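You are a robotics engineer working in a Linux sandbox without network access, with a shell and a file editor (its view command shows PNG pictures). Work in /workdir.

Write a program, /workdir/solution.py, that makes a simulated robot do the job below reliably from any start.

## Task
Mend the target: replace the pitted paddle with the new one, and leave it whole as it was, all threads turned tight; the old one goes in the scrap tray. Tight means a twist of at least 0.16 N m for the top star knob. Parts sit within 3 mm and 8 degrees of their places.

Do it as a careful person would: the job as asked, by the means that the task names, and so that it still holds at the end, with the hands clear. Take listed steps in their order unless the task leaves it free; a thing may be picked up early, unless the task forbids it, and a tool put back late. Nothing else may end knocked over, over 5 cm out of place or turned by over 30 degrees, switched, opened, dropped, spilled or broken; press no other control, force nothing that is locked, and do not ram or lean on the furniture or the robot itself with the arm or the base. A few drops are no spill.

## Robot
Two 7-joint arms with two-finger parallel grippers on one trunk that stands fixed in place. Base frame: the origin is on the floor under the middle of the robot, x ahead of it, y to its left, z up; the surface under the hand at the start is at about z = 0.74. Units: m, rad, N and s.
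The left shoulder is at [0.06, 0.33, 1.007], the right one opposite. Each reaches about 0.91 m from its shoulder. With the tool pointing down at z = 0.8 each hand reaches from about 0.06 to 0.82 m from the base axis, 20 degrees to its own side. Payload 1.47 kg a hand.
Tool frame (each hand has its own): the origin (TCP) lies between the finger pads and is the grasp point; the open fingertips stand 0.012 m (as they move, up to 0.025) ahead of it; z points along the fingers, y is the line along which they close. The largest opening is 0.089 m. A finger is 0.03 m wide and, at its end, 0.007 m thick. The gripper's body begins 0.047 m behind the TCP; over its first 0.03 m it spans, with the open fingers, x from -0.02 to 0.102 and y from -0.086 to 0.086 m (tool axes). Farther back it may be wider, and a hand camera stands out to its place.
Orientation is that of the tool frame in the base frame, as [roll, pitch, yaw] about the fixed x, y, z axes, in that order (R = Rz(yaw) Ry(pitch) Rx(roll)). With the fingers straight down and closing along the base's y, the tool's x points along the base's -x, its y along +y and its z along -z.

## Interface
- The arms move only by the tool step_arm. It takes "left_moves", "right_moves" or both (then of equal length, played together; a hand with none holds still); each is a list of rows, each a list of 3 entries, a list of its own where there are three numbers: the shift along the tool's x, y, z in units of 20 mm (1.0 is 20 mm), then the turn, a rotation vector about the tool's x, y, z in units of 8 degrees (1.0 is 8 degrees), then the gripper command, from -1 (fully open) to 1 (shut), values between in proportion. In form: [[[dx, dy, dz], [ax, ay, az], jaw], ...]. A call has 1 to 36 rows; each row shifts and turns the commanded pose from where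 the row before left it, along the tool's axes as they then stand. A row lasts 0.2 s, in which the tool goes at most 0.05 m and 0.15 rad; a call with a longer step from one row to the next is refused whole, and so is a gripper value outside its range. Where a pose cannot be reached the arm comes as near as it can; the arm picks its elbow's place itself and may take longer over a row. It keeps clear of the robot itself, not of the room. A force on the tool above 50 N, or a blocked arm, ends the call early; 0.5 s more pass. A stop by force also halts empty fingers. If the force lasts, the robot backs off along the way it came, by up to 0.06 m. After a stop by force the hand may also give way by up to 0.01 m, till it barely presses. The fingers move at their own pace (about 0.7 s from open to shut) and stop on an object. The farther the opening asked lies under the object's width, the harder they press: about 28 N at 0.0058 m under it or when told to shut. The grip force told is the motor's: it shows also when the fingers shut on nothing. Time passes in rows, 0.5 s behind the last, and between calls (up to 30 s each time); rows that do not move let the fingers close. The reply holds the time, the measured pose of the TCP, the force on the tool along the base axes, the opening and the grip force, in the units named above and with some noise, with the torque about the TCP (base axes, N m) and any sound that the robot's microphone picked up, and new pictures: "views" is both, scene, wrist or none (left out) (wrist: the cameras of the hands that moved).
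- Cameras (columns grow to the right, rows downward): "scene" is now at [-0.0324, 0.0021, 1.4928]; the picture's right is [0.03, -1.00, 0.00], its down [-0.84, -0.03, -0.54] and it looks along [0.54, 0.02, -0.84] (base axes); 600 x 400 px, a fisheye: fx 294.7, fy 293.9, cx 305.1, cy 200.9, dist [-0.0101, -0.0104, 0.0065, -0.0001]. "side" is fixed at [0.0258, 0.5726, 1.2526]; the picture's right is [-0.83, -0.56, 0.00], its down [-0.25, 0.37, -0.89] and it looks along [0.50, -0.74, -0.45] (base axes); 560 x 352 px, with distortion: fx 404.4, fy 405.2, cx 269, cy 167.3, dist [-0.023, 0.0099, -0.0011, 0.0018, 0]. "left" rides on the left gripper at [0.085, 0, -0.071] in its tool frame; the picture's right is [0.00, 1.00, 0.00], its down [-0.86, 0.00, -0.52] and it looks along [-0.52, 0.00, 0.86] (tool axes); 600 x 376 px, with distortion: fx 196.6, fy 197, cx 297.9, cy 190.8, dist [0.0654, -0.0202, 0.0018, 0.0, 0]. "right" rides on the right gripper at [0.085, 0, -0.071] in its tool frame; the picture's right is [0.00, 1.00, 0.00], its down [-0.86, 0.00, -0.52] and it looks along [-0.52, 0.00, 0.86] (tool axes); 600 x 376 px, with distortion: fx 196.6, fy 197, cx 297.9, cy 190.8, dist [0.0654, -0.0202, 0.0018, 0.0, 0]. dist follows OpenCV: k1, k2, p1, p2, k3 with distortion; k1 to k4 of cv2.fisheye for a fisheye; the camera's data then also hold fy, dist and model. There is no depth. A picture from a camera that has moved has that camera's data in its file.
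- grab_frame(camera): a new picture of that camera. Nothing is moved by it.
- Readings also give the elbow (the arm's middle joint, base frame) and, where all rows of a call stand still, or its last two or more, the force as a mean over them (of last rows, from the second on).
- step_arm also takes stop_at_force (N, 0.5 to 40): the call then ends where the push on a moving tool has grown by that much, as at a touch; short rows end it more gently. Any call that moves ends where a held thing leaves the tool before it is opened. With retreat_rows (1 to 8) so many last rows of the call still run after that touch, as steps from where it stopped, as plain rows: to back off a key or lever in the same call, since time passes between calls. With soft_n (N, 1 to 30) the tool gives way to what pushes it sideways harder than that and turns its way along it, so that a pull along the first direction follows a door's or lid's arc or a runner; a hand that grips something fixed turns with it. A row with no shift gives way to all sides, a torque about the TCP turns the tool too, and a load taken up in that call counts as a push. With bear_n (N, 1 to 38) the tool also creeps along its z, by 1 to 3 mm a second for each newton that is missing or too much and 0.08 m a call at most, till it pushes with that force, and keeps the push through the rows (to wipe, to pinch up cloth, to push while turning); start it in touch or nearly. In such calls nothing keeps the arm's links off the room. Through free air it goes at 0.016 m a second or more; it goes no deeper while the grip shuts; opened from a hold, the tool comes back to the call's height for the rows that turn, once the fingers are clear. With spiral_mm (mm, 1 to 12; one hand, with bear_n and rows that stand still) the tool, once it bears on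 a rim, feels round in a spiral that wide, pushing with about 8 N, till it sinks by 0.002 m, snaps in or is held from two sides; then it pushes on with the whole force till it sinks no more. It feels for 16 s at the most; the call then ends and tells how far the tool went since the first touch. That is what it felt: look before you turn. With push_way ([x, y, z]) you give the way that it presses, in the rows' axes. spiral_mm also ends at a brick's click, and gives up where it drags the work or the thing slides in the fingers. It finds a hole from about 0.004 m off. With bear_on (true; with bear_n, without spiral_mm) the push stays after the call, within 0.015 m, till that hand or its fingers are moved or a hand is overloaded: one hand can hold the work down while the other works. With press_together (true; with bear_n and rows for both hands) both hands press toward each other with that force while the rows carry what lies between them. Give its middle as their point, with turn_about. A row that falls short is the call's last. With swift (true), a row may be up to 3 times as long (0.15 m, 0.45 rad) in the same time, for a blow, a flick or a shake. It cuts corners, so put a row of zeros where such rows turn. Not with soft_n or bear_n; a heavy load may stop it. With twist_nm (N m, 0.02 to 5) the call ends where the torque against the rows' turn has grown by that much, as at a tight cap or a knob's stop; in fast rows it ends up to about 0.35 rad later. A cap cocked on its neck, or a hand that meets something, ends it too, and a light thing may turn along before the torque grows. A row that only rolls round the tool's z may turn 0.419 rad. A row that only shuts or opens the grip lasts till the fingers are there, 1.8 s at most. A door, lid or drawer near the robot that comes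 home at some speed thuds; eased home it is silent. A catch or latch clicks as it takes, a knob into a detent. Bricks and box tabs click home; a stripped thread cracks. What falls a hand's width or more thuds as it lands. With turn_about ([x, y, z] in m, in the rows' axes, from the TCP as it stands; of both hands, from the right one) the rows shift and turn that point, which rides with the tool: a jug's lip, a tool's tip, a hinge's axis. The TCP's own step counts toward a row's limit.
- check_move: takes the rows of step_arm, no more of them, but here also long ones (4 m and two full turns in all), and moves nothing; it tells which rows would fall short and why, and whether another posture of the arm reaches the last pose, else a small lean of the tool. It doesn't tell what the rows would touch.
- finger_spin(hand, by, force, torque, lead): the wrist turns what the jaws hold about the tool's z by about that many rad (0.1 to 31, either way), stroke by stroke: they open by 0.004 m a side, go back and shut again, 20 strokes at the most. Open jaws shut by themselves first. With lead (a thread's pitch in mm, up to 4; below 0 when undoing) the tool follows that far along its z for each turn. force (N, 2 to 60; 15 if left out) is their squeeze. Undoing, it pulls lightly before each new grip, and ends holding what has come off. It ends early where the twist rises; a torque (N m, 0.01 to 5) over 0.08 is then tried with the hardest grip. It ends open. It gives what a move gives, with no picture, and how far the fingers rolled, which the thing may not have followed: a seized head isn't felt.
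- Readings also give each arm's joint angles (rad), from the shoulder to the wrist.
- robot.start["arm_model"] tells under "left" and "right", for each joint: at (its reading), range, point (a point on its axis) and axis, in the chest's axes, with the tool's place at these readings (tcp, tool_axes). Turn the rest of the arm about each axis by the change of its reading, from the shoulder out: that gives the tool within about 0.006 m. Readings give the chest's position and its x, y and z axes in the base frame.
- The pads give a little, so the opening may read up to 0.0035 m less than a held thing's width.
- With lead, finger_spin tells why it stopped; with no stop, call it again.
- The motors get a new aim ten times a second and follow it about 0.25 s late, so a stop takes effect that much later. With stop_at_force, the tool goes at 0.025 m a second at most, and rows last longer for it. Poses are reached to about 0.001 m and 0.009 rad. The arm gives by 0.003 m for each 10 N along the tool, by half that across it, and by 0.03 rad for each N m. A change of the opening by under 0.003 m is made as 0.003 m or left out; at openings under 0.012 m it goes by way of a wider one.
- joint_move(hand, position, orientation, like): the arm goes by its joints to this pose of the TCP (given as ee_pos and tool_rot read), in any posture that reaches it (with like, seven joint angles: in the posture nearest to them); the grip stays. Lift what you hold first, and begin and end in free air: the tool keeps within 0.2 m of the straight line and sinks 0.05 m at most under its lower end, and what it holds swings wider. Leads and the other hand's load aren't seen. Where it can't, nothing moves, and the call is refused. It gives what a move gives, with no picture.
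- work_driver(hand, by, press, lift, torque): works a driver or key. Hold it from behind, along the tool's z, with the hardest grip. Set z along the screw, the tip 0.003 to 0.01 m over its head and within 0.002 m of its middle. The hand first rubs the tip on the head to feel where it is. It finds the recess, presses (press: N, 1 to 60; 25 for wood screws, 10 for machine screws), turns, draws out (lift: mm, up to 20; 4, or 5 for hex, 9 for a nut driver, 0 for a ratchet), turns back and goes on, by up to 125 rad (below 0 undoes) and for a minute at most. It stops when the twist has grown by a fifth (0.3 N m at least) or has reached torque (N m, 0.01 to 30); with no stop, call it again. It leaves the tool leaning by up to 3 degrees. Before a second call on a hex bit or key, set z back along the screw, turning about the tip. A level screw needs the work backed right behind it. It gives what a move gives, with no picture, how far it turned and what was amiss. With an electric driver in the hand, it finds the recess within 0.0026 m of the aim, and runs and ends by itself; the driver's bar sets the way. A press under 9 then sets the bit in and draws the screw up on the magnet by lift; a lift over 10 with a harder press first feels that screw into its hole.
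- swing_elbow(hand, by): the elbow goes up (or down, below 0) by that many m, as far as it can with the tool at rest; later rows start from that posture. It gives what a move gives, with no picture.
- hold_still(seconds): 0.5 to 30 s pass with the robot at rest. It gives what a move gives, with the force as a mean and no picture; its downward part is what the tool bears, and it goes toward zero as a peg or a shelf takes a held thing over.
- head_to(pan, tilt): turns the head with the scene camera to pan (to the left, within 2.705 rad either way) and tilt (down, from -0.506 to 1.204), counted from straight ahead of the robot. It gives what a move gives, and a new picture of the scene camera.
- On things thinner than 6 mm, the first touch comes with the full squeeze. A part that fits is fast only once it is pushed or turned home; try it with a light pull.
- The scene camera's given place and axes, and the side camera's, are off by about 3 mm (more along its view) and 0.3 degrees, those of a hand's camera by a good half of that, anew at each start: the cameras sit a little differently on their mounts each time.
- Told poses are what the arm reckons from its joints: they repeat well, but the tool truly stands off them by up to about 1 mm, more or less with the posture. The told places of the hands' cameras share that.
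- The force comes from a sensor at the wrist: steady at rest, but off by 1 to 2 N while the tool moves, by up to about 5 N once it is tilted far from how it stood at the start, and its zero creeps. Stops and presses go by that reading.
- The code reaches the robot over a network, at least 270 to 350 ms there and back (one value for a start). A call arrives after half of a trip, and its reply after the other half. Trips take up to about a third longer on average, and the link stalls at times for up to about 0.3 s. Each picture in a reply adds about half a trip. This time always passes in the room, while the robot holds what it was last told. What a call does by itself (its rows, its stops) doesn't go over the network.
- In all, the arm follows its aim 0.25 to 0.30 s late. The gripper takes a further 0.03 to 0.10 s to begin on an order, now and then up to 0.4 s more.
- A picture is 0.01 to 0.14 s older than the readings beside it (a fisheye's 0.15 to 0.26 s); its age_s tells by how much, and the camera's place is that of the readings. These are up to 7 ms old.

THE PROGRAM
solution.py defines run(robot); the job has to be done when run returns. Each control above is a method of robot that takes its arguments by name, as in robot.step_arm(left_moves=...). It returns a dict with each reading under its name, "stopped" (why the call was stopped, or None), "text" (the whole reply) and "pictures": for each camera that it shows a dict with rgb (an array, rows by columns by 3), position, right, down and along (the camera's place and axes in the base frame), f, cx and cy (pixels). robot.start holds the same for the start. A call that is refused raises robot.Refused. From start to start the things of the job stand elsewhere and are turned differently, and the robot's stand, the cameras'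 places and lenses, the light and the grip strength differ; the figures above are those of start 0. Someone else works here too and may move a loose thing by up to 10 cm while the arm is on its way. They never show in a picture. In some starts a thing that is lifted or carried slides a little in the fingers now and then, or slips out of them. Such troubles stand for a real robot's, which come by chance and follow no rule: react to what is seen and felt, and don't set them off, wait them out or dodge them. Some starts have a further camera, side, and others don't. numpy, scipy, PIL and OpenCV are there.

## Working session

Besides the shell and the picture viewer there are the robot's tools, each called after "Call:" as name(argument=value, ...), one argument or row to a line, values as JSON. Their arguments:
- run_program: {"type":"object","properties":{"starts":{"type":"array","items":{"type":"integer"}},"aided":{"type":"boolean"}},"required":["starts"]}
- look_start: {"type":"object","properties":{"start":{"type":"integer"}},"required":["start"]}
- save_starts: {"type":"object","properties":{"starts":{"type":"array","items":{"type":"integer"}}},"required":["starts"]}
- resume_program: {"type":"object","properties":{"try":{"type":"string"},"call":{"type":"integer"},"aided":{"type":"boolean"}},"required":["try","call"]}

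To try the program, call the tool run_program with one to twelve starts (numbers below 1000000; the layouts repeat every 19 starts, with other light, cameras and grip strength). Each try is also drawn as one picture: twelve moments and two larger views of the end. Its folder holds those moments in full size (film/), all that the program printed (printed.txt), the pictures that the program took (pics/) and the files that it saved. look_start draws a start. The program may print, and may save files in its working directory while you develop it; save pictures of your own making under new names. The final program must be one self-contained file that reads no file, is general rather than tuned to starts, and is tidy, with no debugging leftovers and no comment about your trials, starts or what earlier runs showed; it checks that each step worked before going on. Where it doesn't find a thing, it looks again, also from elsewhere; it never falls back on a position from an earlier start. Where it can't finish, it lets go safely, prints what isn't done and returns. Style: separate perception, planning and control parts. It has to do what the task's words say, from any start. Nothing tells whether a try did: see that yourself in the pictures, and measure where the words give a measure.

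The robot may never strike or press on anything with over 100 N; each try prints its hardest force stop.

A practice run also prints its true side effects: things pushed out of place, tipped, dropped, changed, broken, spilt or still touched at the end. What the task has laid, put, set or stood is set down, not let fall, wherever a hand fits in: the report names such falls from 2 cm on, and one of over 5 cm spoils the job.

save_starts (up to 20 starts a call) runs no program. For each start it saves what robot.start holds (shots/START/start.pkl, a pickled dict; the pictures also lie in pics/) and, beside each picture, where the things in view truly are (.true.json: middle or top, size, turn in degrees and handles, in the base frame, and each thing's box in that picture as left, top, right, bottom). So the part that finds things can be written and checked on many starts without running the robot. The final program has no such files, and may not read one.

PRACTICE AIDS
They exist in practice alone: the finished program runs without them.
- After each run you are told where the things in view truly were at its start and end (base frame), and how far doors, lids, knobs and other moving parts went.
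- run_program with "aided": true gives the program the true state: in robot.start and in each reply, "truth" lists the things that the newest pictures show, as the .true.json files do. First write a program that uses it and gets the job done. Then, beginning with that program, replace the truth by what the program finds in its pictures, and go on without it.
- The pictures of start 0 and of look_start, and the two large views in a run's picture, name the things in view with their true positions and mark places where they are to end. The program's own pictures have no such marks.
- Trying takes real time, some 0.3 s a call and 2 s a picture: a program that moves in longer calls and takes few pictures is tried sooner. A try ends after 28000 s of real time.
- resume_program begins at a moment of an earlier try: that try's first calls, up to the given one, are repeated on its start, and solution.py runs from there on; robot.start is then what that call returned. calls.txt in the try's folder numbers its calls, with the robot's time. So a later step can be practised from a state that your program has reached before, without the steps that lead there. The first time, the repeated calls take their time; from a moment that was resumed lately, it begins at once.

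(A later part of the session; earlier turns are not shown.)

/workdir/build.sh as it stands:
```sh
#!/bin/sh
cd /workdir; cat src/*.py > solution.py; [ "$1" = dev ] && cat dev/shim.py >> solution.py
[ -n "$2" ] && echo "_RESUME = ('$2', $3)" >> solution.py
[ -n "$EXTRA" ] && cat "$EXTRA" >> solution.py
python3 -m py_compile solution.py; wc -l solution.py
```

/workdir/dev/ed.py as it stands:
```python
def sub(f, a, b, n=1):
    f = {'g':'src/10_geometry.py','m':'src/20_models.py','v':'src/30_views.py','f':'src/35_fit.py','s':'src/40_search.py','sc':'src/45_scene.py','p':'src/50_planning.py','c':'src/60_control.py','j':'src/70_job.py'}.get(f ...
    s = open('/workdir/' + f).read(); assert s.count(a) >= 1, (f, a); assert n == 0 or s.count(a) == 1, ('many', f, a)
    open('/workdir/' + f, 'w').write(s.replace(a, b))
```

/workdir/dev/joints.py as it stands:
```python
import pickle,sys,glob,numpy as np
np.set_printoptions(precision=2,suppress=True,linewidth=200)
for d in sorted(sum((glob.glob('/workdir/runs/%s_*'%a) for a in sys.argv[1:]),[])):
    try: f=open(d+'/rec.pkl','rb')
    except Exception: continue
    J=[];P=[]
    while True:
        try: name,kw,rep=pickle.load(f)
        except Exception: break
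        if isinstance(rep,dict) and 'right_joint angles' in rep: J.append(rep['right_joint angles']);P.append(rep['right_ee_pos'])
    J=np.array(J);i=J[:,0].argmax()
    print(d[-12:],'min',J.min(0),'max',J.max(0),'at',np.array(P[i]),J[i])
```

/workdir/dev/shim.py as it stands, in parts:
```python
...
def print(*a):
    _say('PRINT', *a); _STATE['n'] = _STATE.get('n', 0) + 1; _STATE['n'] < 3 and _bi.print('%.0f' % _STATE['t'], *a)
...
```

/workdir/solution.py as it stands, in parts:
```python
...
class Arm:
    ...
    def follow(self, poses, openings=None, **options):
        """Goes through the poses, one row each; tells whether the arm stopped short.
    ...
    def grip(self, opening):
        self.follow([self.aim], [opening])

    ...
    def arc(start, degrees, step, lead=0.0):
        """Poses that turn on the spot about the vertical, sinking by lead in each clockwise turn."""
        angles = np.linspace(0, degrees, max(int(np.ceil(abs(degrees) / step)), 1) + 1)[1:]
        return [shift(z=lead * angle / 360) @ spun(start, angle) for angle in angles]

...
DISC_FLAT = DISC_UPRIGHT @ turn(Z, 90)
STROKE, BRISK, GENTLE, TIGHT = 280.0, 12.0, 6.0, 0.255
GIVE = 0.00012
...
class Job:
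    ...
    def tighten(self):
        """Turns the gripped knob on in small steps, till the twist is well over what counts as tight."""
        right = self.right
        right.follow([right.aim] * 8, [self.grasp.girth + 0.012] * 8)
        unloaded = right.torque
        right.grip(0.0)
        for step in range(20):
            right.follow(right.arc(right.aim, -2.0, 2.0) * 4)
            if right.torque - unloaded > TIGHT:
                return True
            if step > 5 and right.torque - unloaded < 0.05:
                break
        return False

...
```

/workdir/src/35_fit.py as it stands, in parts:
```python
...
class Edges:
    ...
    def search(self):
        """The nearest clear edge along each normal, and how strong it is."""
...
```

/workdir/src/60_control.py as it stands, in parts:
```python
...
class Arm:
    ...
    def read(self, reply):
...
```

```bash
cd /workdir; for r in 83 89 61; do echo == $r; grep -E "screw_on" runs/031_start$r/trace.txt | tail -16 | sed 's/  */ /g' | cut -c1-200; done; python3 dev/joints.py 031 | cut -c1-120
```

```text
== 83
 584.6 #224 screw_on.regrip_knob r 14 [ 0.3719 -0.0776 0.9258] F [0.4, 0.1, -0.4] Tz 0.04 w 0.0331 
 587.4 #225 screw_on r 36 {'bear_n': 3, 'twist_nm': 0.1} [ 0.3719 -0.0778 0.9256] F [0.7, 0.8, 0.1] Tz -0.18 w 0.0331 STOP 10 (right hand): the torque grew by the amount asked; the commanded pose is n
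 590.9 #226 screw_on.regrip_knob r 7 [ 0.3718 -0.0777 0.9258] F [0.3, 0.2, 0.4] Tz 0.02 w 0.0336 
 593.6 #227 screw_on.tighten r 8 [ 0.3718 -0.0777 0.9258] F [0.7, 0.0, -0.4] Tz 0.0 w 0.0461 
 595.5 #228 screw_on.tighten.grip r 1 [ 0.3718 -0.0777 0.9259] F [0.4, 0.3, -0.3] Tz 0.0 w 0.0336 
 597.2 #229 screw_on.tighten r 4 [ 0.3718 -0.0777 0.9259] F [0.5, 0.3, -0.3] Tz 0.19 w 0.0336 
 599.0 #230 screw_on.tighten r 4 [ 0.3718 -0.0777 0.9259] F [0.7, 0.2, -0.3] Tz 0.21 w 0.0336 
 600.7 #231 screw_on.tighten r 4 [ 0.3718 -0.0777 0.9259] F [0.7, -0.1, -0.2] Tz 0.24 w 0.0336 
 602.4 #232 screw_on.tighten r 4 [ 0.3718 -0.0777 0.9259] F [0.8, 0.3, 0.1] Tz 0.24 w 0.0336 
 604.1 #233 screw_on.tighten r 4 [ 0.3718 -0.0777 0.9259] F [0.8, 0.3, -0.2] Tz 0.24 w 0.0336 
 605.8 #234 screw_on.tighten r 4 [ 0.3718 -0.0777 0.9259] F [0.9, 0.0, -0.1] Tz 0.24 w 0.0336 
 607.6 #235 screw_on.tighten r 4 [ 0.3718 -0.0777 0.9259] F [0.5, 0.0, -0.1] Tz 0.25 w 0.0336 
 609.3 #236 screw_on.tighten r 4 [ 0.3718 -0.0777 0.9259] F [0.9, 0.2, -0.2] Tz 0.25 w 0.0336 
 611.0 #237 screw_on.tighten r 4 [ 0.3718 -0.0777 0.9259] F [1.3, -0.2, -0.1] Tz 0.59 w 0.0336 
 612.3 #238 screw_on.let_go.grip r 1 [ 0.3718 -0.0777 0.9259] F [0.3, 0.3, -0.3] Tz 0.0 w 0.0519 
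 614.0 #239 screw_on.go_above.travel r 4 [ 0.3717 -0.0775 0.9852] F [0.5, 0.2, -0.3] Tz 0.0 w 0.0519 
== 89
 536.5 #216 screw_on.regrip_knob r 6 [ 0.4674 -0.0645 0.9315] F [-0.1, -0.4, 0.6] Tz -0.03 w 0.0333 
 539.2 #217 screw_on.tighten r 8 [ 0.4674 -0.0645 0.9315] F [-0.2, 0.3, 0.3] Tz 0.01 w 0.0455 
 540.5 #218 screw_on.tighten.grip r 1 [ 0.4674 -0.0645 0.9316] F [-0.2, 0.3, 0.4] Tz -0.02 w 0.0333 
 542.1 #219 screw_on.tighten r 4 [ 0.4674 -0.0645 0.9316] F [-0.2, 0.3, 0.3] Tz 0.14 w 0.0333 
 543.8 #220 screw_on.tighten r 4 [ 0.4674 -0.0645 0.9316] F [-0.2, 0.3, 0.3] Tz 0.17 w 0.0333 
 545.4 #221 screw_on.tighten r 4 [ 0.4674 -0.0645 0.9316] F [-0.1, 0.2, 0.4] Tz 0.19 w 0.0333 
 547.1 #222 screw_on.tighten r 4 [ 0.4674 -0.0645 0.9316] F [-0.1, 0.3, 0.7] Tz 0.21 w 0.0333 
 548.8 #223 screw_on.tighten r 4 [ 0.4674 -0.0645 0.9316] F [-0.2, 0.4, 0.3] Tz 0.24 w 0.0333 
 550.4 #224 screw_on.tighten r 4 [ 0.4674 -0.0645 0.9316] F [-0.3, 0.1, 0.5] Tz 0.23 w 0.0333 
 552.1 #225 screw_on.tighten r 4 [ 0.4674 -0.0645 0.9316] F [-0.1, -0.2, 0.4] Tz 0.25 w 0.0333 
 553.7 #226 screw_on.tighten r 4 [ 0.4674 -0.0645 0.9316] F [0.0, 0.1, 0.2] Tz 0.23 w 0.0333 
 555.4 #227 screw_on.tighten r 4 [ 0.4674 -0.0645 0.9316] F [-0.2, 0.0, 0.4] Tz 0.26 w 0.0333 
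 557.0 #228 screw_on.tighten r 4 [ 0.4674 -0.0645 0.9316] F [0.0, -0.2, 0.5] Tz 0.24 w 0.0333 
 558.7 #229 screw_on.tighten r 4 [ 0.4674 -0.0645 0.9316] F [0.2, -0.5, 0.5] Tz 0.58 w 0.0333 
 560.0 #230 screw_on.let_go.grip r 1 [ 0.4674 -0.0645 0.9316] F [-0.2, 0.2, 0.2] Tz 0.0 w 0.0514 
 561.8 #231 screw_on.go_above.travel r 4 [ 0.4672 -0.0646 0.985 ] F [-0.4, 0.2, 0.3] Tz 0.01 w 0.0514 
== 61
 529.9 #213 screw_on.regrip_knob r 16 [ 0.3942 -0.1763 0.9285] F [-0.8, 0.1, 0.0] Tz -0.02 w 0.0335 
 537.6 #214 screw_on r 24 {'bear_n': 3, 'twist_nm': 0.1} [ 0.3945 -0.1765 0.9272] F [-0.2, 0.4, 3.1] Tz 0.02 w 0.0335 
 542.7 #215 screw_on.regrip_knob r 16 [ 0.3942 -0.1762 0.9262] F [-0.2, 2.1, 0.3] Tz 0.01 w 0.0333 
 550.8 #216 screw_on r 36 {'bear_n': 3, 'twist_nm': 0.1} [ 0.3949 -0.1767 0.9255] F [2.5, 0.0, 2.4] Tz 0.02 w 0.0333 
 555.5 #217 screw_on.regrip_knob r 14 [ 0.3943 -0.1764 0.9245] F [-0.7, 0.7, 0.5] Tz 0.02 w 0.0328 
 557.7 #218 screw_on r 36 {'bear_n': 3, 'twist_nm': 0.1} [ 0.3943 -0.1762 0.9244] F [-0.2, 1.0, 0.4] Tz -0.19 w 0.0328 STOP 7 (right hand): the torque grew by the amount asked; the commanded pose is n
 560.5 #219 screw_on.regrip_knob r 6 [ 0.3942 -0.1764 0.9242] F [-0.6, -0.7, 0.1] Tz -0.01 w 0.0325 
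 563.2 #220 screw_on.tighten r 8 [ 0.3942 -0.1764 0.9242] F [-0.6, 0.2, -0.1] Tz -0.02 w 0.0452 
 564.7 #221 screw_on.tighten.grip r 1 [ 0.3942 -0.1764 0.9243] F [-0.7, 0.1, 0.1] Tz -0.01 w 0.0325 
 566.4 #222 screw_on.tighten r 4 [ 0.3942 -0.1764 0.9243] F [-0.2, 0.0, 0.1] Tz 0.16 w 0.0325 
 568.0 #223 screw_on.tighten r 4 [ 0.3942 -0.1763 0.9243] F [-0.5, 0.1, 0.1] Tz 0.17 w 0.0325 
 569.8 #224 screw_on.tighten r 4 [ 0.3942 -0.1763 0.9243] F [-0.4, 0.6, 0.1] Tz 0.18 w 0.0325 
 571.5 #225 screw_on.tighten r 4 [ 0.3942 -0.1763 0.9243] F [-0.3, 0.3, 0.0] Tz 0.21 w 0.0325 
 573.2 #226 screw_on.tighten r 4 [ 0.3942 -0.1763 0.9243] F [-0.2, 0.3, -0.1] Tz 0.24 w 0.0325 
 574.5 #227 screw_on.let_go.grip r 1 [ 0.3942 -0.1763 0.9243] F [-0.4, 0.3, -0.1] Tz -0.02 w 0.0512 
 576.2 #228 screw_on.go_above.travel r 4 [ 0.3939 -0.1759 0.9855] F [-0.1, 0.2, -0.2] Tz -0.01 w 0.0512 
/031_start61 min [-1.23 -0.95 -2.44  1.3  -0.55  0.36 -3.  ] max [2.52 1.38 0.9  2.82 1.25 1.83 2.74] at [ 0.29 -0.15  0
/031_start77 min [ 0.19 -1.07 -1.7   1.3  -0.75  0.36 -2.9 ] max [2.57 0.8  0.47 3.16 0.5  1.75 2.02] at [ 0.45 -0.03  1
/031_start78 min [-0.07 -0.95 -0.82  1.3  -0.44  0.42 -2.89] max [1.43 0.5  0.84 2.96 0.29 1.75 2.67] at [ 0.43 -0.18  1
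/031_start80 min [-1.03 -0.94 -2.34  1.3  -0.56  0.41 -2.96] max [2.54 1.38 0.59 2.65 1.16 1.85 2.71] at [ 0.29 -0.07  0
/031_start81 min [-0.15 -0.94 -0.83  0.98 -0.44  0.54 -2.89] max [1.21 0.91 0.66 2.27 0.52 1.8  2.04] at [ 0.33 -0.    1
/031_start83 min [-0.1  -0.95 -2.18  1.3  -0.7   0.46 -3.06] max [2.62 0.74 1.03 2.88 0.35 1.75 2.65] at [ 0.48 -0.13  0
/031_start84 min [ 0.06 -0.94 -0.78  1.17 -0.45  0.41 -2.89] max [1.33 0.78 0.45 2.72 0.18 1.75 2.25] at [ 0.39 -0.24  1
/031_start86 min [ 0.08 -0.95 -0.83  0.93 -0.45  0.56 -2.88] max [1.31 0.81 0.64 2.27 0.56 1.75 2.72] at [0.48 0.04 0.98
/031_start87 min [-0.04 -0.94 -0.83  0.93 -0.45  0.58 -2.88] max [1.35 0.81 0.65 2.29 0.5  1.76 3.  ] at [ 0.4  -0.24  1
/031_start89 min [-0.61 -0.95 -0.79  0.94 -0.53  0.54 -2.9 ] max [1.21 0.77 1.24 2.58 0.21 1.75 2.98] at [ 0.33 -0.    1
/031_start90 min [-1.1  -0.95 -0.99  1.3  -0.44  0.32 -2.88] max [1.29 0.43 1.1  2.81 0.46 1.76 2.97] at [ 0.47 -0.22  0
/031_start93 min [-0.53 -0.94 -0.78  1.3  -0.69  0.52 -2.89] max [1.21 0.79 1.13 2.57 0.33 1.8  2.7 ] at [ 0.33 -0.    1
```

```bash
cd /workdir; python3 - <<'E'
import glob,re
for d in sorted(glob.glob('runs/0[23][4-91]_*/trace.txt')+glob.glob('runs/01[89]_*/trace.txt')):
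    L=open(d).read().split('\n')
    g=lambda l: float(re.search(r'Tz (\S+)',l).group(1))
    u=[g(l) for l in L if 'screw_on.tighten r 8' in l]
    s=[g(l) for l in L if 'screw_on.tighten r 4' in l]
    un=[(g(l),'STOP' in l) for l in L if re.search(r'unscrew r',l)]
    if s: print(d[5:16],u,' '.join('%d'%round(100*x) for x in s))
E
grep -i -h "crack" runs/*/trace.txt | head -3
```

```text
018_start20 [0.0] 13 15 18 19 22 24 28
018_start21 [0.0] 17 19 23 25 28
018_start24 [0.01] 16 15 20 22 24 25 28
018_start25 [0.03] 18 21 22 24 28 30
018_start26 [0.0] 14 17 20 19 21 23 27
018_start28 [0.01] 15 15 17 19 21 26 29
018_start29 [0.0] 17 17 17 22 24 25 30
018_start30 [-0.01] 15 17 19 9 24 25
018_start31 [0.01] 15 17 19 20 26 26 30
018_start33 [0.01] 19 20 22 24 28
018_start35 [0.01] 20 21 24 23 27
018_start37 [-0.01] 12 15 16 21 22 23 26
019_start41 [-0.02] 7 12 14 13 20 23 23 20 26
019_start42 [-0.01] 15 16 20 23 25
019_start43 [-0.01] 12 17 20 19 21 21 27
019_start44 [0.0] 16 19 19 23 27
019_start46 [-0.01] 14 18 20 20 20 25
019_start48 [0.02] 14 15 19 21 23 23 28
019_start50 [0.01] 18 20 23 23 27
019_start51 [0.02] 20 20 23 25 24 31
019_start52 [0.0] 17 19 21 22 26
019_start53 [0.03] 18 19 20 27 29
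024_start15 [-0.01] 12 15 16 19 21 24 27
024_start17 [0.0] 17 17 20 22 23 25 27
024_start2/ [0.0] 14 17 17 20 20 22 23 30
024_start22 [0.0] 15 16 20 21 22 27
024_start23 [0.0] 16 15 19 19 22 22 24 25 24 24 40
024_start27 [0.0] 15 19 21 23 25 28
024_start32 [0.0] 17 18 20 22 25 28
024_start38 [-0.02] 12 11 14 19 16 21 22 22 22 28
024_start5/ [0.0] 16 18 20 22 21 27
024_start55 [0.01] 14 14 19 20 18 24 28
024_start7/ [0.0] 19 21 19 25 25 27
024_start8/ [-0.01] 12 14 17 19 22 24 22 28
026_start14 [0.01] 15 17 19 20 22 27
027_start57 [-0.01] 15 16 18 19 22 23 23 23 26
027_start60 [0.01] 16 17 16 21 20 24 28
027_start61 [-0.02] 12 15 18 18 20 26
027_start63 [-0.02] 14 15 17 20 20 20 26
027_start66 [-0.01] 14 15 18 18 16 26
027_start67 [-0.01] 11 14 16 18 21 23 24 28
027_start69 [-0.01] 14 18 20 22 25
027_start71 [-0.02] 14 17 17 19 23 26
027_start73 [0.02] 13 16 19 22 25 25 29
027_start75 [0.01] 18 18 17 19 22 25 30
028_start68 [0.01] 17 19 22 25 27
029_start58 [-0.01] 16 15 17 20 25
031_start61 [-0.02] 16 17 18 21 24
031_start77 [0.02] 15 18 20 20 21 25 27 29
031_start78 [-0.02] 12 11 17 20 20 23 26
031_start80 [-0.01] 16 18 20 23 23 27
031_start81 [0.0] 13 14 17 18 21 24 26
031_start83 [0.0] 19 21 24 24 24 24 25 25 59
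031_start84 [-0.01] 13 13 16 19 19 20 26
031_start86 [0.01] 14 15 17 20 22 23 27
031_start87 [-0.01] 15 15 19 21 19 21 28
031_start89 [0.01] 14 17 19 21 24 23 25 23 26 24 58
031_start90 [0.0] 14 15 19 18 20 25 27
031_start93 [0.01] 14 15 17 20 23 28
```

```bash
cd /workdir; cat > /tmp/e1.py <<'E'
exec(open('/workdir/dev/ed.py').read())
sub('j', '''        unloaded = right.torque
        right.grip(0.0)
        for step in range(20):
            right.follow(right.arc(right.aim, -2.0, 2.0) * 4)
            if right.torque - unloaded > TIGHT:
                return True
            if step > 5 and right.torque - unloaded < 0.05:
                break
''', '''        unloaded, twists = right.torque, [0.0]
        right.grip(0.0)
        for step in range(20):
            right.follow(right.arc(right.aim, -2.0, 2.0) * 4)
            twists.append(right.torque - unloaded)
            if np.mean(twists[-2:]) > TIGHT:
                return True
            if step > 5 and twists[-1] < 0.05:
                break
''')
sub('j', '6.0, 0.255', '6.0, 0.215')
E
python3 /tmp/e1.py; awk 'length>120' src/*.py; ./build.sh; python3 - <<'E'
import ast,collections
s=open('/workdir/solution.py').read(); t=ast.parse(s)
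defs=collections.Counter(); uses=collections.Counter()
for n in ast.walk(t):
    if isinstance(n,(ast.FunctionDef,ast.ClassDef)): defs[n.name]+=1
    elif isinstance(n,ast.Name): (defs if isinstance(n.ctx,ast.Store) else uses)[n.id]+=1
    elif isinstance(n,ast.Attribute): (defs if isinstance(n.ctx,ast.Store) else uses)[n.attr]+=1
    elif isinstance(n,ast.arg): defs[n.arg]+=1
print([d for d in defs if not uses[d]])
E
python3 -m pyflakes solution.py 2>&1 | head; ./build.sh dev
```

```text
1955 solution.py
['_']
python3.13: No module named pyflakes
2028 solution.py
```

Call:
run_program(
  starts=[110,111,112,113,114,115,116,117,118,120,123,126],
  aided=true,
)

```text
start 110: the program ran to its end; ended at 672 s after 266 calls; force stops 0; side effects: none; picture: runs/032_start110/film.png
truly, at the start (base frame, m): target stand middle [0.581, -0.155, 0.826], turned -96.0 degrees; white paddle middle [0.577, -0.195, 0.789], turned -96.0 degrees; brass sleeve middle [0.581, -0.155, 0.813], turned -96.0 degrees; new paddle middle [0.524, -0.026, 0.759], turned -9.0 degrees; brass sleeve middle [0.581, -0.154, 0.861], turned -96.0 degrees; yellow paddle middle [0.577, -0.195, 0.884], turned -96.0 degrees; top star knob middle [0.581, -0.155, 0.914], turned -96.0 degrees; pitted paddle middle [0.586, -0.114, 0.837], turned 84.0 degrees; scrap tray top [0.535, 0.09, 0.744], turned -90.0 degrees; scrap tray middle [0.535, 0.09, 0.755], turned -90.0 degrees
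truly, at the end (base frame, m): target stand middle [0.581, -0.155, 0.826], turned -96.0 degrees; white paddle middle [0.577, -0.194, 0.789], turned -96.0 degrees; brass sleeve middle [0.582, -0.154, 0.813], turned -96.0 degrees; new paddle middle [0.586, -0.114, 0.836], turned 83.0 degrees; brass sleeve middle [0.581, -0.154, 0.861], turned -10.0 degrees; yellow paddle middle [0.578, -0.195, 0.884], turned -94.0 degrees; top star knob middle [0.581, -0.155, 0.914], turned -167.0 degrees; pitted paddle middle [0.537, 0.09, 0.763], turned 41.0 degrees; scrap tray top [0.535, 0.09, 0.744], turned -90.0 degrees; patch pack middle [0.445, -0.48, 0.749], turned -86.0 degrees; wooden peg block middle [0.54, -0.32, 0.765], turned -90.0 degrees; mop box middle [0.545, -0.48, 0.748], turned -86.0 degrees
truly, parts that move: mailer left inner wall turns from 90 (shut) to 0 (open) degrees: 0 at the start, 0 to 0 on the way, 0 at the end; mailer left wall top turns from 90 (shut) to 0 (open) degrees: 0 at the start, 0 to 0 on the way, 0 at the end; mailer left back ear turns from 90 (shut) to 0 (open) degrees: 0 at the start, 0 to 0 on the way, 0 at the end; mailer left outer wall turns from 90 (shut) to 0 (open) degrees: -0 at the start, -0 to -0 on the way, -0 at the end
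313 Trying to put on the new paddle: the part slipped out of the fingers

start 111: the program ran to its end; ended at 650 s after 254 calls; force stops 0; side effects: none; picture: runs/032_start111/film.png
truly, at the start (base frame, m): target stand middle [0.559, -0.15, 0.826], turned -98.0 degrees; white paddle middle [0.554, -0.19, 0.789], turned -98.0 degrees; brass sleeve middle [0.559, -0.15, 0.813], turned -98.0 degrees; new paddle middle [0.405, -0.349, 0.755], turned 104.0 degrees; brass sleeve middle [0.559, -0.149, 0.861], turned -98.0 degrees; yellow paddle middle [0.554, -0.19, 0.884], turned -98.0 degrees; top star knob middle [0.559, -0.15, 0.914], turned -98.0 degrees; pitted paddle middle [0.565, -0.11, 0.836], turned 82.0 degrees; scrap tray top [0.435, 0.09, 0.744], turned -90.0 degrees; wooden peg block middle [0.399, -0.32, 0.765], turned -84.0 degrees; scrap tray middle [0.435, 0.09, 0.755], turned -90.0 degrees
truly, at the end (base frame, m): target stand middle [0.559, -0.15, 0.826], turned -98.0 degrees; white paddle middle [0.554, -0.19, 0.789], turned -98.0 degrees; brass sleeve middle [0.559, -0.15, 0.813], turned -98.0 degrees; new paddle middle [0.563, -0.11, 0.836], turned 84.0 degrees; brass sleeve middle [0.559, -0.15, 0.861], turned 7.0 degrees; yellow paddle middle [0.553, -0.19, 0.884], turned -98.0 degrees; top star knob middle [0.559, -0.15, 0.914], turned -150.0 degrees; pitted paddle middle [0.435, 0.089, 0.763], turned 48.0 degrees; scrap tray top [0.435, 0.09, 0.744], turned -90.0 degrees; wooden peg block middle [0.399, -0.32, 0.765], turned -84.0 degrees; patch pack middle [0.345, -0.48, 0.749], turned -86.0 degrees; mop box middle [0.445, -0.48, 0.748], turned -86.0 degrees; mailer left inner wall middle [0.38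, -0.608, 0.741], turned to 0.0 degrees (shut 90.0, open 0.0)
truly, parts that move: mailer left inner wall turns from 90 (shut) to 0 (open) degrees: 0 at the start, 0 to 0 on the way, 0 at the end; mailer left wall top turns from 90 (shut) to 0 (open) degrees: 0 at the start, 0 to 0 on the way, 0 at the end; mailer left lid wing turns from 90 (shut) to 0 (open) degrees: 0 at the start, 0 to 0 on the way, 0 at the end; mailer left outer wall turns from 90 (shut) to 0 (open) degrees: -0 at the start, -0 to -0 on the way, -0 at the end; mailer left back ear turns from 90 (shut) to 0 (open) degrees: 0 at the start, 0 to 0 on the way, 0 at the end

start 112: the program ran to its end; ended at 572 s after 244 calls; force stops 0; side effects: none; picture: runs/032_start112/film.png
truly, at the start (base frame, m): target stand middle [0.47, -0.083, 0.826], turned -70.0 degrees; white paddle middle [0.484, -0.121, 0.789], turned -70.0 degrees; brass sleeve middle [0.47, -0.083, 0.813], turned -70.0 degrees; new paddle middle [0.332, -0.107, 0.759], turned 151.0 degrees; brass sleeve middle [0.47, -0.082, 0.861], turned -70.0 degrees; yellow paddle middle [0.484, -0.121, 0.884], turned -70.0 degrees; top star knob middle [0.47, -0.083, 0.914], turned -70.0 degrees; pitted paddle middle [0.457, -0.045, 0.837], turned 110.0 degrees; scrap tray top [0.385, 0.14, 0.744], turned -90.0 degrees; wooden peg block middle [0.39, -0.27, 0.765], turned -90.0 degrees; scrap tray middle [0.385, 0.14, 0.755], turned -90.0 degrees
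truly, at the end (base frame, m): target stand middle [0.469, -0.083, 0.826], turned -70.0 degrees; white paddle middle [0.483, -0.121, 0.789], turned -70.0 degrees; brass sleeve middle [0.469, -0.083, 0.813], turned -70.0 degrees; new paddle middle [0.456, -0.045, 0.836], turned 110.0 degrees; brass sleeve middle [0.469, -0.083, 0.861], turned -51.0 degrees; yellow paddle middle [0.483, -0.121, 0.884], turned -70.0 degrees; top star knob middle [0.469, -0.083, 0.914], turned -109.0 degrees; pitted paddle middle [0.383, 0.141, 0.763], turned 56.0 degrees; scrap tray top [0.385, 0.14, 0.744], turned -90.0 degrees; patch pack middle [0.295, -0.43, 0.749], turned -86.0 degrees; mop box middle [0.395, -0.43, 0.748], turned -86.0 degrees; wooden peg block middle [0.39, -0.27, 0.765], turned -90.0 degrees; mailer left inner wall middle [0.33, -0.558, 0.741], turned to 0.0 degrees (shut 90.0, open 0.0); mailer left wall top middle [0.33, -0.59, 0.741], turned to 0.0 degrees (shut 90.0, open 0.0); mailer left outer wall middle [0.33, -0.622, 0.741], turned to -0.0 degrees (shut 90.0, open 0.0)
truly, parts that move: mailer left inner wall turns from 90 (shut) to 0 (open) degrees: 0 at the start, 0 to 0 on the way, 0 at the end; mailer left wall top turns from 90 (shut) to 0 (open) degrees: 0 at the start, 0 to 0 on the way, 0 at the end; mailer left outer wall turns from 90 (shut) to 0 (open) degrees: -0 at the start, -0 to -0 on the way, -0 at the end; mailer left lid wing turns from 90 (shut) to 0 (open) degrees: 0 at the start, 0 to 0 on the way, 0 at the end; mailer left back ear turns from 90 (shut) to 0 (open) degrees: 0 at the start, 0 to 0 on the way, 0 at the end
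224 Trying to take off the sleeve: the upper sleeve is caught

start 113: the program ran to its end; ended at 620 s after 244 calls; force stops 0; side effects: none; picture: runs/032_start113/film.png
truly, at the start (base frame, m): target stand middle [0.392, -0.096, 0.826], turned -113.0 degrees; white paddle middle [0.377, -0.133, 0.789], turned -113.0 degrees; brass sleeve middle [0.392, -0.096, 0.813], turned -113.0 degrees; new paddle middle [0.51, -0.321, 0.773], turned -43.0 degrees; brass sleeve middle [0.393, -0.096, 0.861], turned -113.0 degrees; yellow paddle middle [0.377, -0.133, 0.884], turned -113.0 degrees; top star knob middle [0.392, -0.096, 0.914], turned -113.0 degrees; pitted paddle middle [0.408, -0.059, 0.836], turned 67.0 degrees; scrap tray top [0.435, 0.14, 0.744], turned -90.0 degrees; wooden peg block middle [0.488, -0.303, 0.765], turned -86.0 degrees; patch pack middle [0.345, -0.43, 0.749], turned -86.0 degrees; mop box middle [0.445, -0.43, 0.748], turned -86.0 degrees; scrap tray middle [0.435, 0.14, 0.755], turned -90.0 degrees
truly, at the end (base frame, m): target stand middle [0.392, -0.096, 0.826], turned -113.0 degrees; white paddle middle [0.377, -0.133, 0.789], turned -113.0 degrees; brass sleeve middle [0.393, -0.096, 0.813], turned -113.0 degrees; new paddle middle [0.408, -0.059, 0.836], turned 67.0 degrees; brass sleeve middle [0.393, -0.096, 0.861], turned 34.0 degrees; yellow paddle middle [0.376, -0.133, 0.884], turned -113.0 degrees; top star knob middle [0.392, -0.096, 0.914], turned -93.0 degrees; pitted paddle middle [0.433, 0.14, 0.763], turned 52.0 degrees; scrap tray top [0.435, 0.14, 0.744], turned -90.0 degrees; patch pack middle [0.345, -0.43, 0.749], turned -86.0 degrees; mop box middle [0.445, -0.43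, 0.748], turned -86.0 degrees; wooden peg block middle [0.488, -0.303, 0.765], turned -86.0 degrees; mailer left inner wall middle [0.38, -0.558, 0.741], turned to 0.0 degrees (shut 90.0, open 0.0); mailer left wall top middle [0.38, -0.59, 0.741], turned to 0.0 degrees (shut 90.0, open 0.0); mailer left outer wall middle [0.38, -0.622, 0.741], turned to -0.0 degrees (shut 90.0, open 0.0); mailer left front ear middle [0.296, -0.63, 0.741], turned to -0.0 degrees (shut 90.0, open 0.0)
truly, parts that move: mailer left inner wall turns from 90 (shut) to 0 (open) degrees: 0 at the start, 0 to 0 on the way, 0 at the end; mailer left wall top turns from 90 (shut) to 0 (open) degrees: 0 at the start, 0 to 0 on the way, 0 at the end; mailer left outer wall turns from 90 (shut) to 0 (open) degrees: -0 at the start, -0 to -0 on the way, -0 at the end; mailer left front ear turns from 90 (shut) to 0 (open) degrees: -0 at the start, -0 to -0 on the way, -0 at the end; mailer left lid wing turns from 90 (shut) to 0 (open) degrees: 0 at the start, 0 to 0 on the way, 0 at the end; mailer left back ear turns from 90 (shut) to 0 (open) degrees: 0 at the start, 0 to 0 on the way, 0 at the end

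start 114: the program ran to its end; ended at 625 s after 255 calls; force stops 0; side effects: none; picture: runs/032_start114/film.png
truly, at the start (base frame, m): target stand middle [0.546, -0.087, 0.826], turned -110.0 degrees; white paddle middle [0.532, -0.125, 0.789], turned -110.0 degrees; brass sleeve middle [0.546, -0.087, 0.813], turned -110.0 degrees; new paddle middle [0.398, -0.357, 0.746], turned 168.0 degrees; brass sleeve middle [0.546, -0.086, 0.861], turned -110.0 degrees; yellow paddle middle [0.532, -0.125, 0.884], turned -110.0 degrees; top star knob middle [0.546, -0.087, 0.914], turned -110.0 degrees; pitted paddle middle [0.56, -0.049, 0.837], turned 70.0 degrees; scrap tray top [0.485, 0.14, 0.744], turned -90.0 degrees; wooden peg block middle [0.442, -0.272, 0.765], turned -97.0 degrees; patch pack middle [0.395, -0.43, 0.749], turned -86.0 degrees; scrap tray middle [0.485, 0.14, 0.755], turned -90.0 degrees; mop box middle [0.495, -0.43, 0.748], turned -86.0 degrees
truly, at the end (base frame, m): target stand middle [0.546, -0.087, 0.826], turned -110.0 degrees; white paddle middle [0.532, -0.124, 0.789], turned -110.0 degrees; brass sleeve middle [0.546, -0.086, 0.813], turned -109.0 degrees; new paddle middle [0.559, -0.048, 0.836], turned 71.0 degrees; brass sleeve middle [0.546, -0.087, 0.861], turned -43.0 degrees; yellow paddle middle [0.532, -0.125, 0.884], turned -110.0 degrees; top star knob middle [0.546, -0.087, 0.914], turned -143.0 degrees; pitted paddle middle [0.485, 0.142, 0.763], turned 48.0 degrees; scrap tray top [0.485, 0.14, 0.744], turned -90.0 degrees; patch pack middle [0.395, -0.43, 0.749], turned -86.0 degrees; wooden peg block middle [0.442, -0.272, 0.765], turned -97.0 degrees; mop box middle [0.495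, -0.43, 0.748], turned -86.0 degrees; mailer left inner wall middle [0.43, -0.558, 0.741], turned to 0.0 degrees (shut 90.0, open 0.0); mailer left wall top middle [0.43, -0.59, 0.741], turned to 0.0 degrees (shut 90.0, open 0.0); mailer left front ear middle [0.346, -0.63, 0.741], turned to -0.0 degrees (shut 90.0, open 0.0)
truly, parts that move: mailer left inner wall turns from 90 (shut) to 0 (open) degrees: 0 at the start, 0 to 0 on the way, 0 at the end; mailer left wall top turns from 90 (shut) to 0 (open) degrees: 0 at the start, 0 to 0 on the way, 0 at the end; mailer left front ear turns from 90 (shut) to 0 (open) degrees: -0 at the start, -0 to -0 on the way, -0 at the end; mailer left back ear turns from 90 (shut) to 0 (open) degrees: 0 at the start, 0 to 0 on the way, 0 at the end; mailer left lid wing turns from 90 (shut) to 0 (open) degrees: 0 at the start, 0 to 0 on the way, 0 at the end; mailer left outer wall turns from 90 (shut) to 0 (open) degrees: -0 at the start, -0 to -0 on the way, -0 at the end

start 115: the program ran to its end; ended at 637 s after 253 calls; force stops 0; side effects: none; picture: runs/032_start115/film.png
truly, at the start (base frame, m): target stand middle [0.392, -0.056, 0.826], turned -19.0 degrees; white paddle middle [0.43, -0.069, 0.789], turned -19.0 degrees; brass sleeve middle [0.392, -0.056, 0.813], turned -19.0 degrees; new paddle middle [0.283, -0.213, 0.756], turned -28.0 degrees; brass sleeve middle [0.392, -0.056, 0.861], turned -19.0 degrees; yellow paddle middle [0.43, -0.069, 0.884], turned -19.0 degrees; top star knob middle [0.392, -0.056, 0.914], turned -19.0 degrees; pitted paddle middle [0.354, -0.043, 0.837], turned 161.0 degrees; scrap tray top [0.385, 0.19, 0.744], turned -90.0 degrees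; wooden peg block middle [0.383, -0.226, 0.765], turned -94.0 degrees; scrap tray middle [0.385, 0.19, 0.755], turned -90.0 degrees; patch pack middle [0.295, -0.38, 0.749], turned -86.0 degrees; mop box middle [0.395, -0.38, 0.748], turned -86.0 degrees
truly, at the end (base frame, m): target stand middle [0.392, -0.055, 0.826], turned -20.0 degrees; white paddle middle [0.43, -0.069, 0.789], turned -20.0 degrees; brass sleeve middle [0.392, -0.055, 0.813], turned -20.0 degrees; new paddle middle [0.354, -0.041, 0.836], turned 160.0 degrees; brass sleeve middle [0.392, -0.055, 0.861], turned -135.0 degrees; yellow paddle middle [0.43, -0.068, 0.884], turned -20.0 degrees; top star knob middle [0.392, -0.055, 0.914], turned -73.0 degrees; pitted paddle middle [0.382, 0.192, 0.763], turned 59.0 degrees; scrap tray top [0.385, 0.19, 0.744], turned -90.0 degrees; patch pack middle [0.295, -0.38, 0.749], turned -86.0 degrees; mop box middle [0.395, -0.38, 0.748], turned -86.0 degrees; wooden peg block middle [0.383, -0.226, 0.765], turned -94.0 degrees; mailer left inner wall middle [0.33, -0.508, 0.741], turned to 0.0 degrees (shut 90.0, open 0.0); mailer left wall top middle [0.33, -0.54, 0.741], turned to 0.0 degrees (shut 90.0, open 0.0); mailer left outer wall middle [0.33, -0.572, 0.741], turned to -0.0 degrees (shut 90.0, open 0.0); mailer left front ear middle [0.246, -0.58, 0.741], turned to -0.0 degrees (shut 90.0, open 0.0)
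truly, parts that move: mailer left inner wall turns from 90 (shut) to 0 (open) degrees: 0 at the start, 0 to 0 on the way, 0 at the end; mailer left wall top turns from 90 (shut) to 0 (open) degrees: 0 at the start, 0 to 0 on the way, 0 at the end; mailer left outer wall turns from 90 (shut) to 0 (open) degrees: -0 at the start, -0 to -0 on the way, -0 at the end; mailer left front ear turns from 90 (shut) to 0 (open) degrees: -0 at the start, -0 to -0 on the way, -0 at the end; mailer left lid wing turns from 90 (shut) to 0 (open) degrees: 0 at the start, 0 to 0 on the way, 0 at the end; mailer left back ear turns from 90 (shut) to 0 (open) degrees: 0 at the start, 0 to 0 on the way, 0 at the end

start 116: the program ran to its end; ended at 559 s after 231 calls; force stops 0; side effects: none; picture: runs/032_start116/film.png
truly, at the start (base frame, m): target stand middle [0.454, -0.075, 0.826], turned -98.0 degrees; white paddle middle [0.449, -0.115, 0.789], turned -98.0 degrees; brass sleeve middle [0.454, -0.075, 0.813], turned -98.0 degrees; new paddle middle [0.278, -0.196, 0.759], turned -65.0 degrees; brass sleeve middle [0.454, -0.075, 0.861], turned -98.0 degrees; yellow paddle middle [0.449, -0.115, 0.884], turned -98.0 degrees; top star knob middle [0.454, -0.075, 0.914], turned -98.0 degrees; pitted paddle middle [0.46, -0.035, 0.837], turned 82.0 degrees; scrap tray top [0.435, 0.14, 0.744], turned -90.0 degrees; scrap tray middle [0.435, 0.14, 0.755], turned -90.0 degrees; wooden peg block middle [0.402, -0.288, 0.765], turned -80.0 degrees
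truly, at the end (base frame, m): target stand middle [0.454, -0.075, 0.826], turned -98.0 degrees; white paddle middle [0.449, -0.115, 0.789], turned -98.0 degrees; brass sleeve middle [0.454, -0.075, 0.813], turned -98.0 degrees; new paddle middle [0.46, -0.035, 0.836], turned 82.0 degrees; brass sleeve middle [0.455, -0.075, 0.861], turned -4.0 degrees; yellow paddle middle [0.449, -0.115, 0.884], turned -98.0 degrees; top star knob middle [0.454, -0.075, 0.914], turned -78.0 degrees; pitted paddle middle [0.433, 0.142, 0.763], turned 52.0 degrees; scrap tray top [0.435, 0.14, 0.744], turned -90.0 degrees; patch pack middle [0.345, -0.43, 0.749], turned -86.0 degrees; wooden peg block middle [0.402, -0.288, 0.765], turned -80.0 degrees; mop box middle [0.445, -0.43, 0.748], turned -86.0 degrees; mailer left inner wall middle [0.38, -0.558, 0.741], turned to 0.0 degrees (shut 90.0, open 0.0); mailer left wall top middle [0.38, -0.59, 0.741], turned to 0.0 degrees (shut 90.0, open 0.0); mailer left outer wall middle [0.38, -0.622, 0.741], turned to -0.0 degrees (shut 90.0, open 0.0); mailer left front ear middle [0.296, -0.63, 0.741], turned to -0.0 degrees (shut 90.0, open 0.0)
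truly, parts that move: mailer left inner wall turns from 90 (shut) to 0 (open) degrees: 0 at the start, 0 to 0 on the way, 0 at the end; mailer left wall top turns from 90 (shut) to 0 (open) degrees: 0 at the start, 0 to 0 on the way, 0 at the end; mailer left outer wall turns from 90 (shut) to 0 (open) degrees: -0 at the start, -0 to -0 on the way, -0 at the end; mailer left front ear turns from 90 (shut) to 0 (open) degrees: -0 at the start, -0 to -0 on the way, -0 at the end; mailer left lid wing turns from 90 (shut) to 0 (open) degrees: 0 at the start, 0 to 0 on the way, 0 at the end; mailer left back ear turns from 90 (shut) to 0 (open) degrees: 0 at the start, 0 to 0 on the way, 0 at the end

start 117: the program ran to its end; ended at 574 s after 233 calls; force stops 0; side effects: none; picture: runs/032_start117/film.png
truly, at the start (base frame, m): target stand middle [0.478, -0.062, 0.826], turned -51.0 degrees; white paddle middle [0.503, -0.094, 0.789], turned -51.0 degrees; brass sleeve middle [0.478, -0.062, 0.813], turned -51.0 degrees; new paddle middle [0.257, -0.282, 0.773], turned -141.0 degrees; brass sleeve middle [0.477, -0.062, 0.861], turned -51.0 degrees; yellow paddle middle [0.503, -0.094, 0.884], turned -51.0 degrees; top star knob middle [0.478, -0.062, 0.914], turned -51.0 degrees; pitted paddle middle [0.453, -0.031, 0.836], turned 129.0 degrees; scrap tray top [0.385, 0.14, 0.744], turned -90.0 degrees; wooden peg block middle [0.34, -0.273, 0.765], turned -101.0 degrees; scrap tray middle [0.385, 0.14, 0.755], turned -90.0 degrees; target leaflet middle [0.697, -0.137, 0.873], turned -91.0 degrees; mop box middle [0.395, -0.43, 0.748], turned -86.0 degrees
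truly, at the end (base frame, m): target stand middle [0.478, -0.062, 0.826], turned -52.0 degrees; white paddle middle [0.503, -0.094, 0.789], turned -52.0 degrees; brass sleeve middle [0.478, -0.062, 0.813], turned -52.0 degrees; new paddle middle [0.452, -0.031, 0.836], turned 130.0 degrees; brass sleeve middle [0.478, -0.062, 0.861], turned -15.0 degrees; yellow paddle middle [0.503, -0.094, 0.884], turned -51.0 degrees; top star knob middle [0.478, -0.062, 0.914], turned -64.0 degrees; pitted paddle middle [0.384, 0.14, 0.763], turned 55.0 degrees; scrap tray top [0.385, 0.14, 0.744], turned -90.0 degrees; patch pack middle [0.295, -0.43, 0.749], turned -86.0 degrees; wooden peg block middle [0.34, -0.273, 0.765], turned -101.0 degrees; mop box middle [0.395, -0.43, 0.748], turned -86.0 degrees; mailer left inner wall middle [0.33, -0.558, 0.741], turned to 0.0 degrees (shut 90.0, open 0.0); mailer left wall top middle [0.33, -0.59, 0.741], turned to 0.0 degrees (shut 90.0, open 0.0); mailer left outer wall middle [0.33, -0.622, 0.741], turned to -0.0 degrees (shut 90.0, open 0.0)
truly, parts that move: mailer left inner wall turns from 90 (shut) to 0 (open) degrees: 0 at the start, 0 to 0 on the way, 0 at the end; mailer left wall top turns from 90 (shut) to 0 (open) degrees: 0 at the start, 0 to 0 on the way, 0 at the end; mailer left outer wall turns from 90 (shut) to 0 (open) degrees: -0 at the start, -0 to -0 on the way, -0 at the end; mailer left lid wing turns from 90 (shut) to 0 (open) degrees: 0 at the start, 0 to 0 on the way, 0 at the end; mailer left back ear turns from 90 (shut) to 0 (open) degrees: 0 at the start, 0 to 0 on the way, 0 at the end; mailer left front ear turns from 90 (shut) to 0 (open) degrees: -0 at the start, -0 to -0 on the way, -0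 at the end

start 118: the program ran to its end; ended at 621 s after 236 calls; force stops 0; side effects: none; picture: runs/032_start118/film.png
truly, at the start (base frame, m): target stand middle [0.395, -0.177, 0.826], turned -94.0 degrees; white paddle middle [0.392, -0.217, 0.789], turned -94.0 degrees; brass sleeve middle [0.395, -0.177, 0.813], turned -94.0 degrees; new paddle middle [0.576, -0.223, 0.759], turned -43.0 degrees; brass sleeve middle [0.395, -0.176, 0.861], turned -94.0 degrees; yellow paddle middle [0.392, -0.217, 0.884], turned -94.0 degrees; top star knob middle [0.395, -0.177, 0.914], turned -94.0 degrees; pitted paddle middle [0.398, -0.136, 0.837], turned 86.0 degrees; scrap tray top [0.435, 0.04, 0.744], turned -90.0 degrees; wooden peg block middle [0.44, -0.37, 0.765], turned -90.0 degrees; scrap tray middle [0.435, 0.04, 0.755], turned -90.0 degrees; patch pack middle [0.345, -0.53, 0.749], turned -86.0 degrees
truly, at the end (base frame, m): target stand middle [0.395, -0.177, 0.826], turned -94.0 degrees; white paddle middle [0.392, -0.217, 0.789], turned -94.0 degrees; brass sleeve middle [0.395, -0.177, 0.813], turned -94.0 degrees; new paddle middle [0.399, -0.137, 0.836], turned 84.0 degrees; brass sleeve middle [0.395, -0.177, 0.861], turned 33.0 degrees; yellow paddle middle [0.392, -0.217, 0.884], turned -94.0 degrees; top star knob middle [0.395, -0.177, 0.914], turned -83.0 degrees; pitted paddle middle [0.436, 0.042, 0.763], turned 45.0 degrees; scrap tray top [0.435, 0.04, 0.744], turned -90.0 degrees; wooden peg block middle [0.44, -0.37, 0.765], turned -90.0 degrees; patch pack middle [0.345, -0.53, 0.749], turned -86.0 degrees; mop box middle [0.445, -0.53, 0.748], turned -86.0 degrees
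truly, parts that move: mailer left inner wall turns from 90 (shut) to 0 (open) degrees: 0 at the start, 0 to 0 on the way, 0 at the end

start 120: the program ran to its end; ended at 648 s after 267 calls; force stops 0; side effects: none; picture: runs/032_start120/film.png
truly, at the start (base frame, m): target stand middle [0.474, -0.197, 0.826], turned -100.0 degrees; white paddle middle [0.467, -0.237, 0.789], turned -100.0 degrees; brass sleeve middle [0.474, -0.197, 0.813], turned -100.0 degrees; new paddle middle [0.437, -0.456, 0.746], turned -12.0 degrees; brass sleeve middle [0.474, -0.197, 0.861], turned -100.0 degrees; yellow paddle middle [0.467, -0.237, 0.884], turned -100.0 degrees; top star knob middle [0.474, -0.197, 0.914], turned -100.0 degrees; pitted paddle middle [0.482, -0.157, 0.837], turned 80.0 degrees; scrap tray top [0.435, 0.04, 0.744], turned -90.0 degrees; wooden peg block middle [0.504, -0.391, 0.765], turned -101.0 degrees; scrap tray middle [0.435, 0.04, 0.755], turned -90.0 degrees; patch pack middle [0.345, -0.53, 0.749], turned -86.0 degrees; mop box middle [0.445, -0.531, 0.748], turned -86.0 degrees
truly, at the end (base frame, m): target stand middle [0.474, -0.197, 0.826], turned -100.0 degrees; white paddle middle [0.467, -0.237, 0.789], turned -100.0 degrees; brass sleeve middle [0.474, -0.197, 0.813], turned -100.0 degrees; new paddle middle [0.482, -0.158, 0.836], turned 80.0 degrees; brass sleeve middle [0.475, -0.197, 0.861], turned 16.0 degrees; yellow paddle middle [0.467, -0.237, 0.884], turned -100.0 degrees; top star knob middle [0.474, -0.197, 0.914], turned -78.0 degrees; pitted paddle middle [0.436, 0.042, 0.763], turned 45.0 degrees; scrap tray top [0.435, 0.04, 0.744], turned -90.0 degrees; patch pack middle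 [0.345, -0.53, 0.749], turned -86.0 degrees; wooden peg block middle [0.504, -0.391, 0.765], turned -101.0 degrees; mop box middle [0.445, -0.531, 0.748], turned -86.0 degrees
truly, parts that move: mailer left inner wall turns from 90 (shut) to 0 (open) degrees: 0 at the start, 0 to 0 on the way, 0 at the end; mailer left wall top turns from 90 (shut) to 0 (open) degrees: 0 at the start, 0 to 0 on the way, 0 at the end; mailer left outer wall turns from 90 (shut) to 0 (open) degrees: -0 at the start, -0 to -0 on the way, -0 at the end; mailer left back ear turns from 90 (shut) to 0 (open) degrees: 0 at the start, 0 to 0 on the way, 0 at the end; mailer left lid wing turns from 90 (shut) to 0 (open) degrees: 0 at the start, 0 to 0 on the way, 0 at the end

start 123: the program ran to its end; ended at 589 s after 250 calls; force stops 0; side effects: none; picture: runs/032_start123/film.png
truly, at the start (base frame, m): target stand middle [0.488, -0.082, 0.826], turned -72.0 degrees; white paddle middle [0.501, -0.12, 0.789], turned -72.0 degrees; brass sleeve middle [0.488, -0.082, 0.813], turned -72.0 degrees; new paddle middle [0.443, -0.276, 0.773], turned 179.0 degrees; brass sleeve middle [0.488, -0.081, 0.861], turned -72.0 degrees; yellow paddle middle [0.501, -0.12, 0.884], turned -72.0 degrees; top star knob middle [0.488, -0.082, 0.914], turned -72.0 degrees; pitted paddle middle [0.476, -0.043, 0.836], turned 108.0 degrees; scrap tray top [0.435, 0.14, 0.744], turned -90.0 degrees; scrap tray middle [0.435, 0.14, 0.755], turned -90.0 degrees; wooden peg block middle [0.42, -0.284, 0.765], turned -106.0 degrees
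truly, at the end (base frame, m): target stand middle [0.488, -0.082, 0.826], turned -71.0 degrees; white paddle middle [0.5, -0.12, 0.789], turned -71.0 degrees; brass sleeve middle [0.487, -0.081, 0.813], turned -71.0 degrees; new paddle middle [0.476, -0.043, 0.836], turned 106.0 degrees; brass sleeve middle [0.487, -0.081, 0.861], turned -101.0 degrees; yellow paddle middle [0.501, -0.12, 0.884], turned -71.0 degrees; top star knob middle [0.488, -0.082, 0.914], turned -82.0 degrees; pitted paddle middle [0.438, 0.138, 0.763], turned 51.0 degrees; scrap tray top [0.435, 0.141, 0.744], turned -90.0 degrees; patch pack middle [0.345, -0.43, 0.749], turned -86.0 degrees; wooden peg block middle [0.421, -0.285, 0.765], turned -106.0 degrees; mop box middle [0.445, -0.43, 0.748], turned -86.0 degrees; mailer left inner wall middle [0.38, -0.558, 0.741], turned to 0.0 degrees (shut 90.0, open 0.0); mailer left wall top middle [0.38, -0.59, 0.741], turned to 0.0 degrees (shut 90.0, open 0.0); mailer left outer wall middle [0.38, -0.622, 0.741], turned to -0.0 degrees (shut 90.0, open 0.0); mailer left front ear middle [0.296, -0.63, 0.741], turned to -0.0 degrees (shut 90.0, open 0.0)
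truly, parts that move: mailer left inner wall turns from 90 (shut) to 0 (open) degrees: 0 at the start, 0 to 0 on the way, 0 at the end; mailer left wall top turns from 90 (shut) to 0 (open) degrees: 0 at the start, 0 to 0 on the way, 0 at the end; mailer left outer wall turns from 90 (shut) to 0 (open) degrees: -0 at the start, -0 to -0 on the way, -0 at the end; mailer left front ear turns from 90 (shut) to 0 (open) degrees: -0 at the start, -0 to -0 on the way, -0 at the end; mailer left lid wing turns from 90 (shut) to 0 (open) degrees: 0 at the start, 0 to 0 on the way, 0 at the end; mailer left back ear turns from 90 (shut) to 0 (open) degrees: 0 at the start, 0 to 0 on the way, 0 at the end
341 Trying to put back the sleeve: the part slipped out of the fingers

start 126: the program ran to its end; ended at 640 s after 254 calls; force stops 0; side effects: none; picture: runs/032_start126/film.png
truly, at the start (base frame, m): target stand middle [0.532, -0.103, 0.826], turned -55.0 degrees; white paddle middle [0.555, -0.136, 0.789], turned -55.0 degrees; brass sleeve middle [0.532, -0.103, 0.813], turned -55.0 degrees; new paddle middle [0.453, -0.315, 0.773], turned -105.0 degrees; brass sleeve middle [0.532, -0.103, 0.861], turned -55.0 degrees; yellow paddle middle [0.555, -0.136, 0.884], turned -55.0 degrees; top star knob middle [0.532, -0.103, 0.914], turned -55.0 degrees; pitted paddle middle [0.509, -0.07, 0.836], turned 125.0 degrees; scrap tray top [0.535, 0.14, 0.744], turned -90.0 degrees; scrap tray middle [0.535, 0.14, 0.755], turned -90.0 degrees
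truly, at the end (base frame, m): target stand middle [0.532, -0.103, 0.826], turned -55.0 degrees; white paddle middle [0.555, -0.136, 0.789], turned -55.0 degrees; brass sleeve middle [0.532, -0.103, 0.813], turned -55.0 degrees; new paddle middle [0.508, -0.07, 0.836], turned 126.0 degrees; brass sleeve middle [0.532, -0.103, 0.861], turned -103.0 degrees; yellow paddle middle [0.554, -0.137, 0.884], turned -56.0 degrees; top star knob middle [0.532, -0.103, 0.914], turned -110.0 degrees; pitted paddle middle [0.537, 0.141, 0.763], turned 45.0 degrees; scrap tray top [0.536, 0.141, 0.744], turned -90.0 degrees; patch pack middle [0.445, -0.43, 0.749], turned -86.0 degrees; wooden peg block middle [0.51, -0.311, 0.765], turned -90.0 degrees; mop box middle [0.545, -0.43, 0.748], turned -86.0 degrees; mailer left inner wall middle [0.48, -0.558, 0.741], turned to 0.0 degrees (shut 90.0, open 0.0)
truly, parts that move: mailer left inner wall turns from 90 (shut) to 0 (open) degrees: 0 at the start, 0 to 0 on the way, 0 at the end; mailer left wall top turns from 90 (shut) to 0 (open) degrees: 0 at the start, 0 to 0 on the way, 0 at the end; mailer left back ear turns from 90 (shut) to 0 (open) degrees: 0 at the start, 0 to 0 on the way, 0 at the end; mailer left outer wall turns from 90 (shut) to 0 (open) degrees: -0 at the start, -0 to -0 on the way, -0 at the end
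351 Trying to put back the sleeve: the part slipped out of the fingers
```

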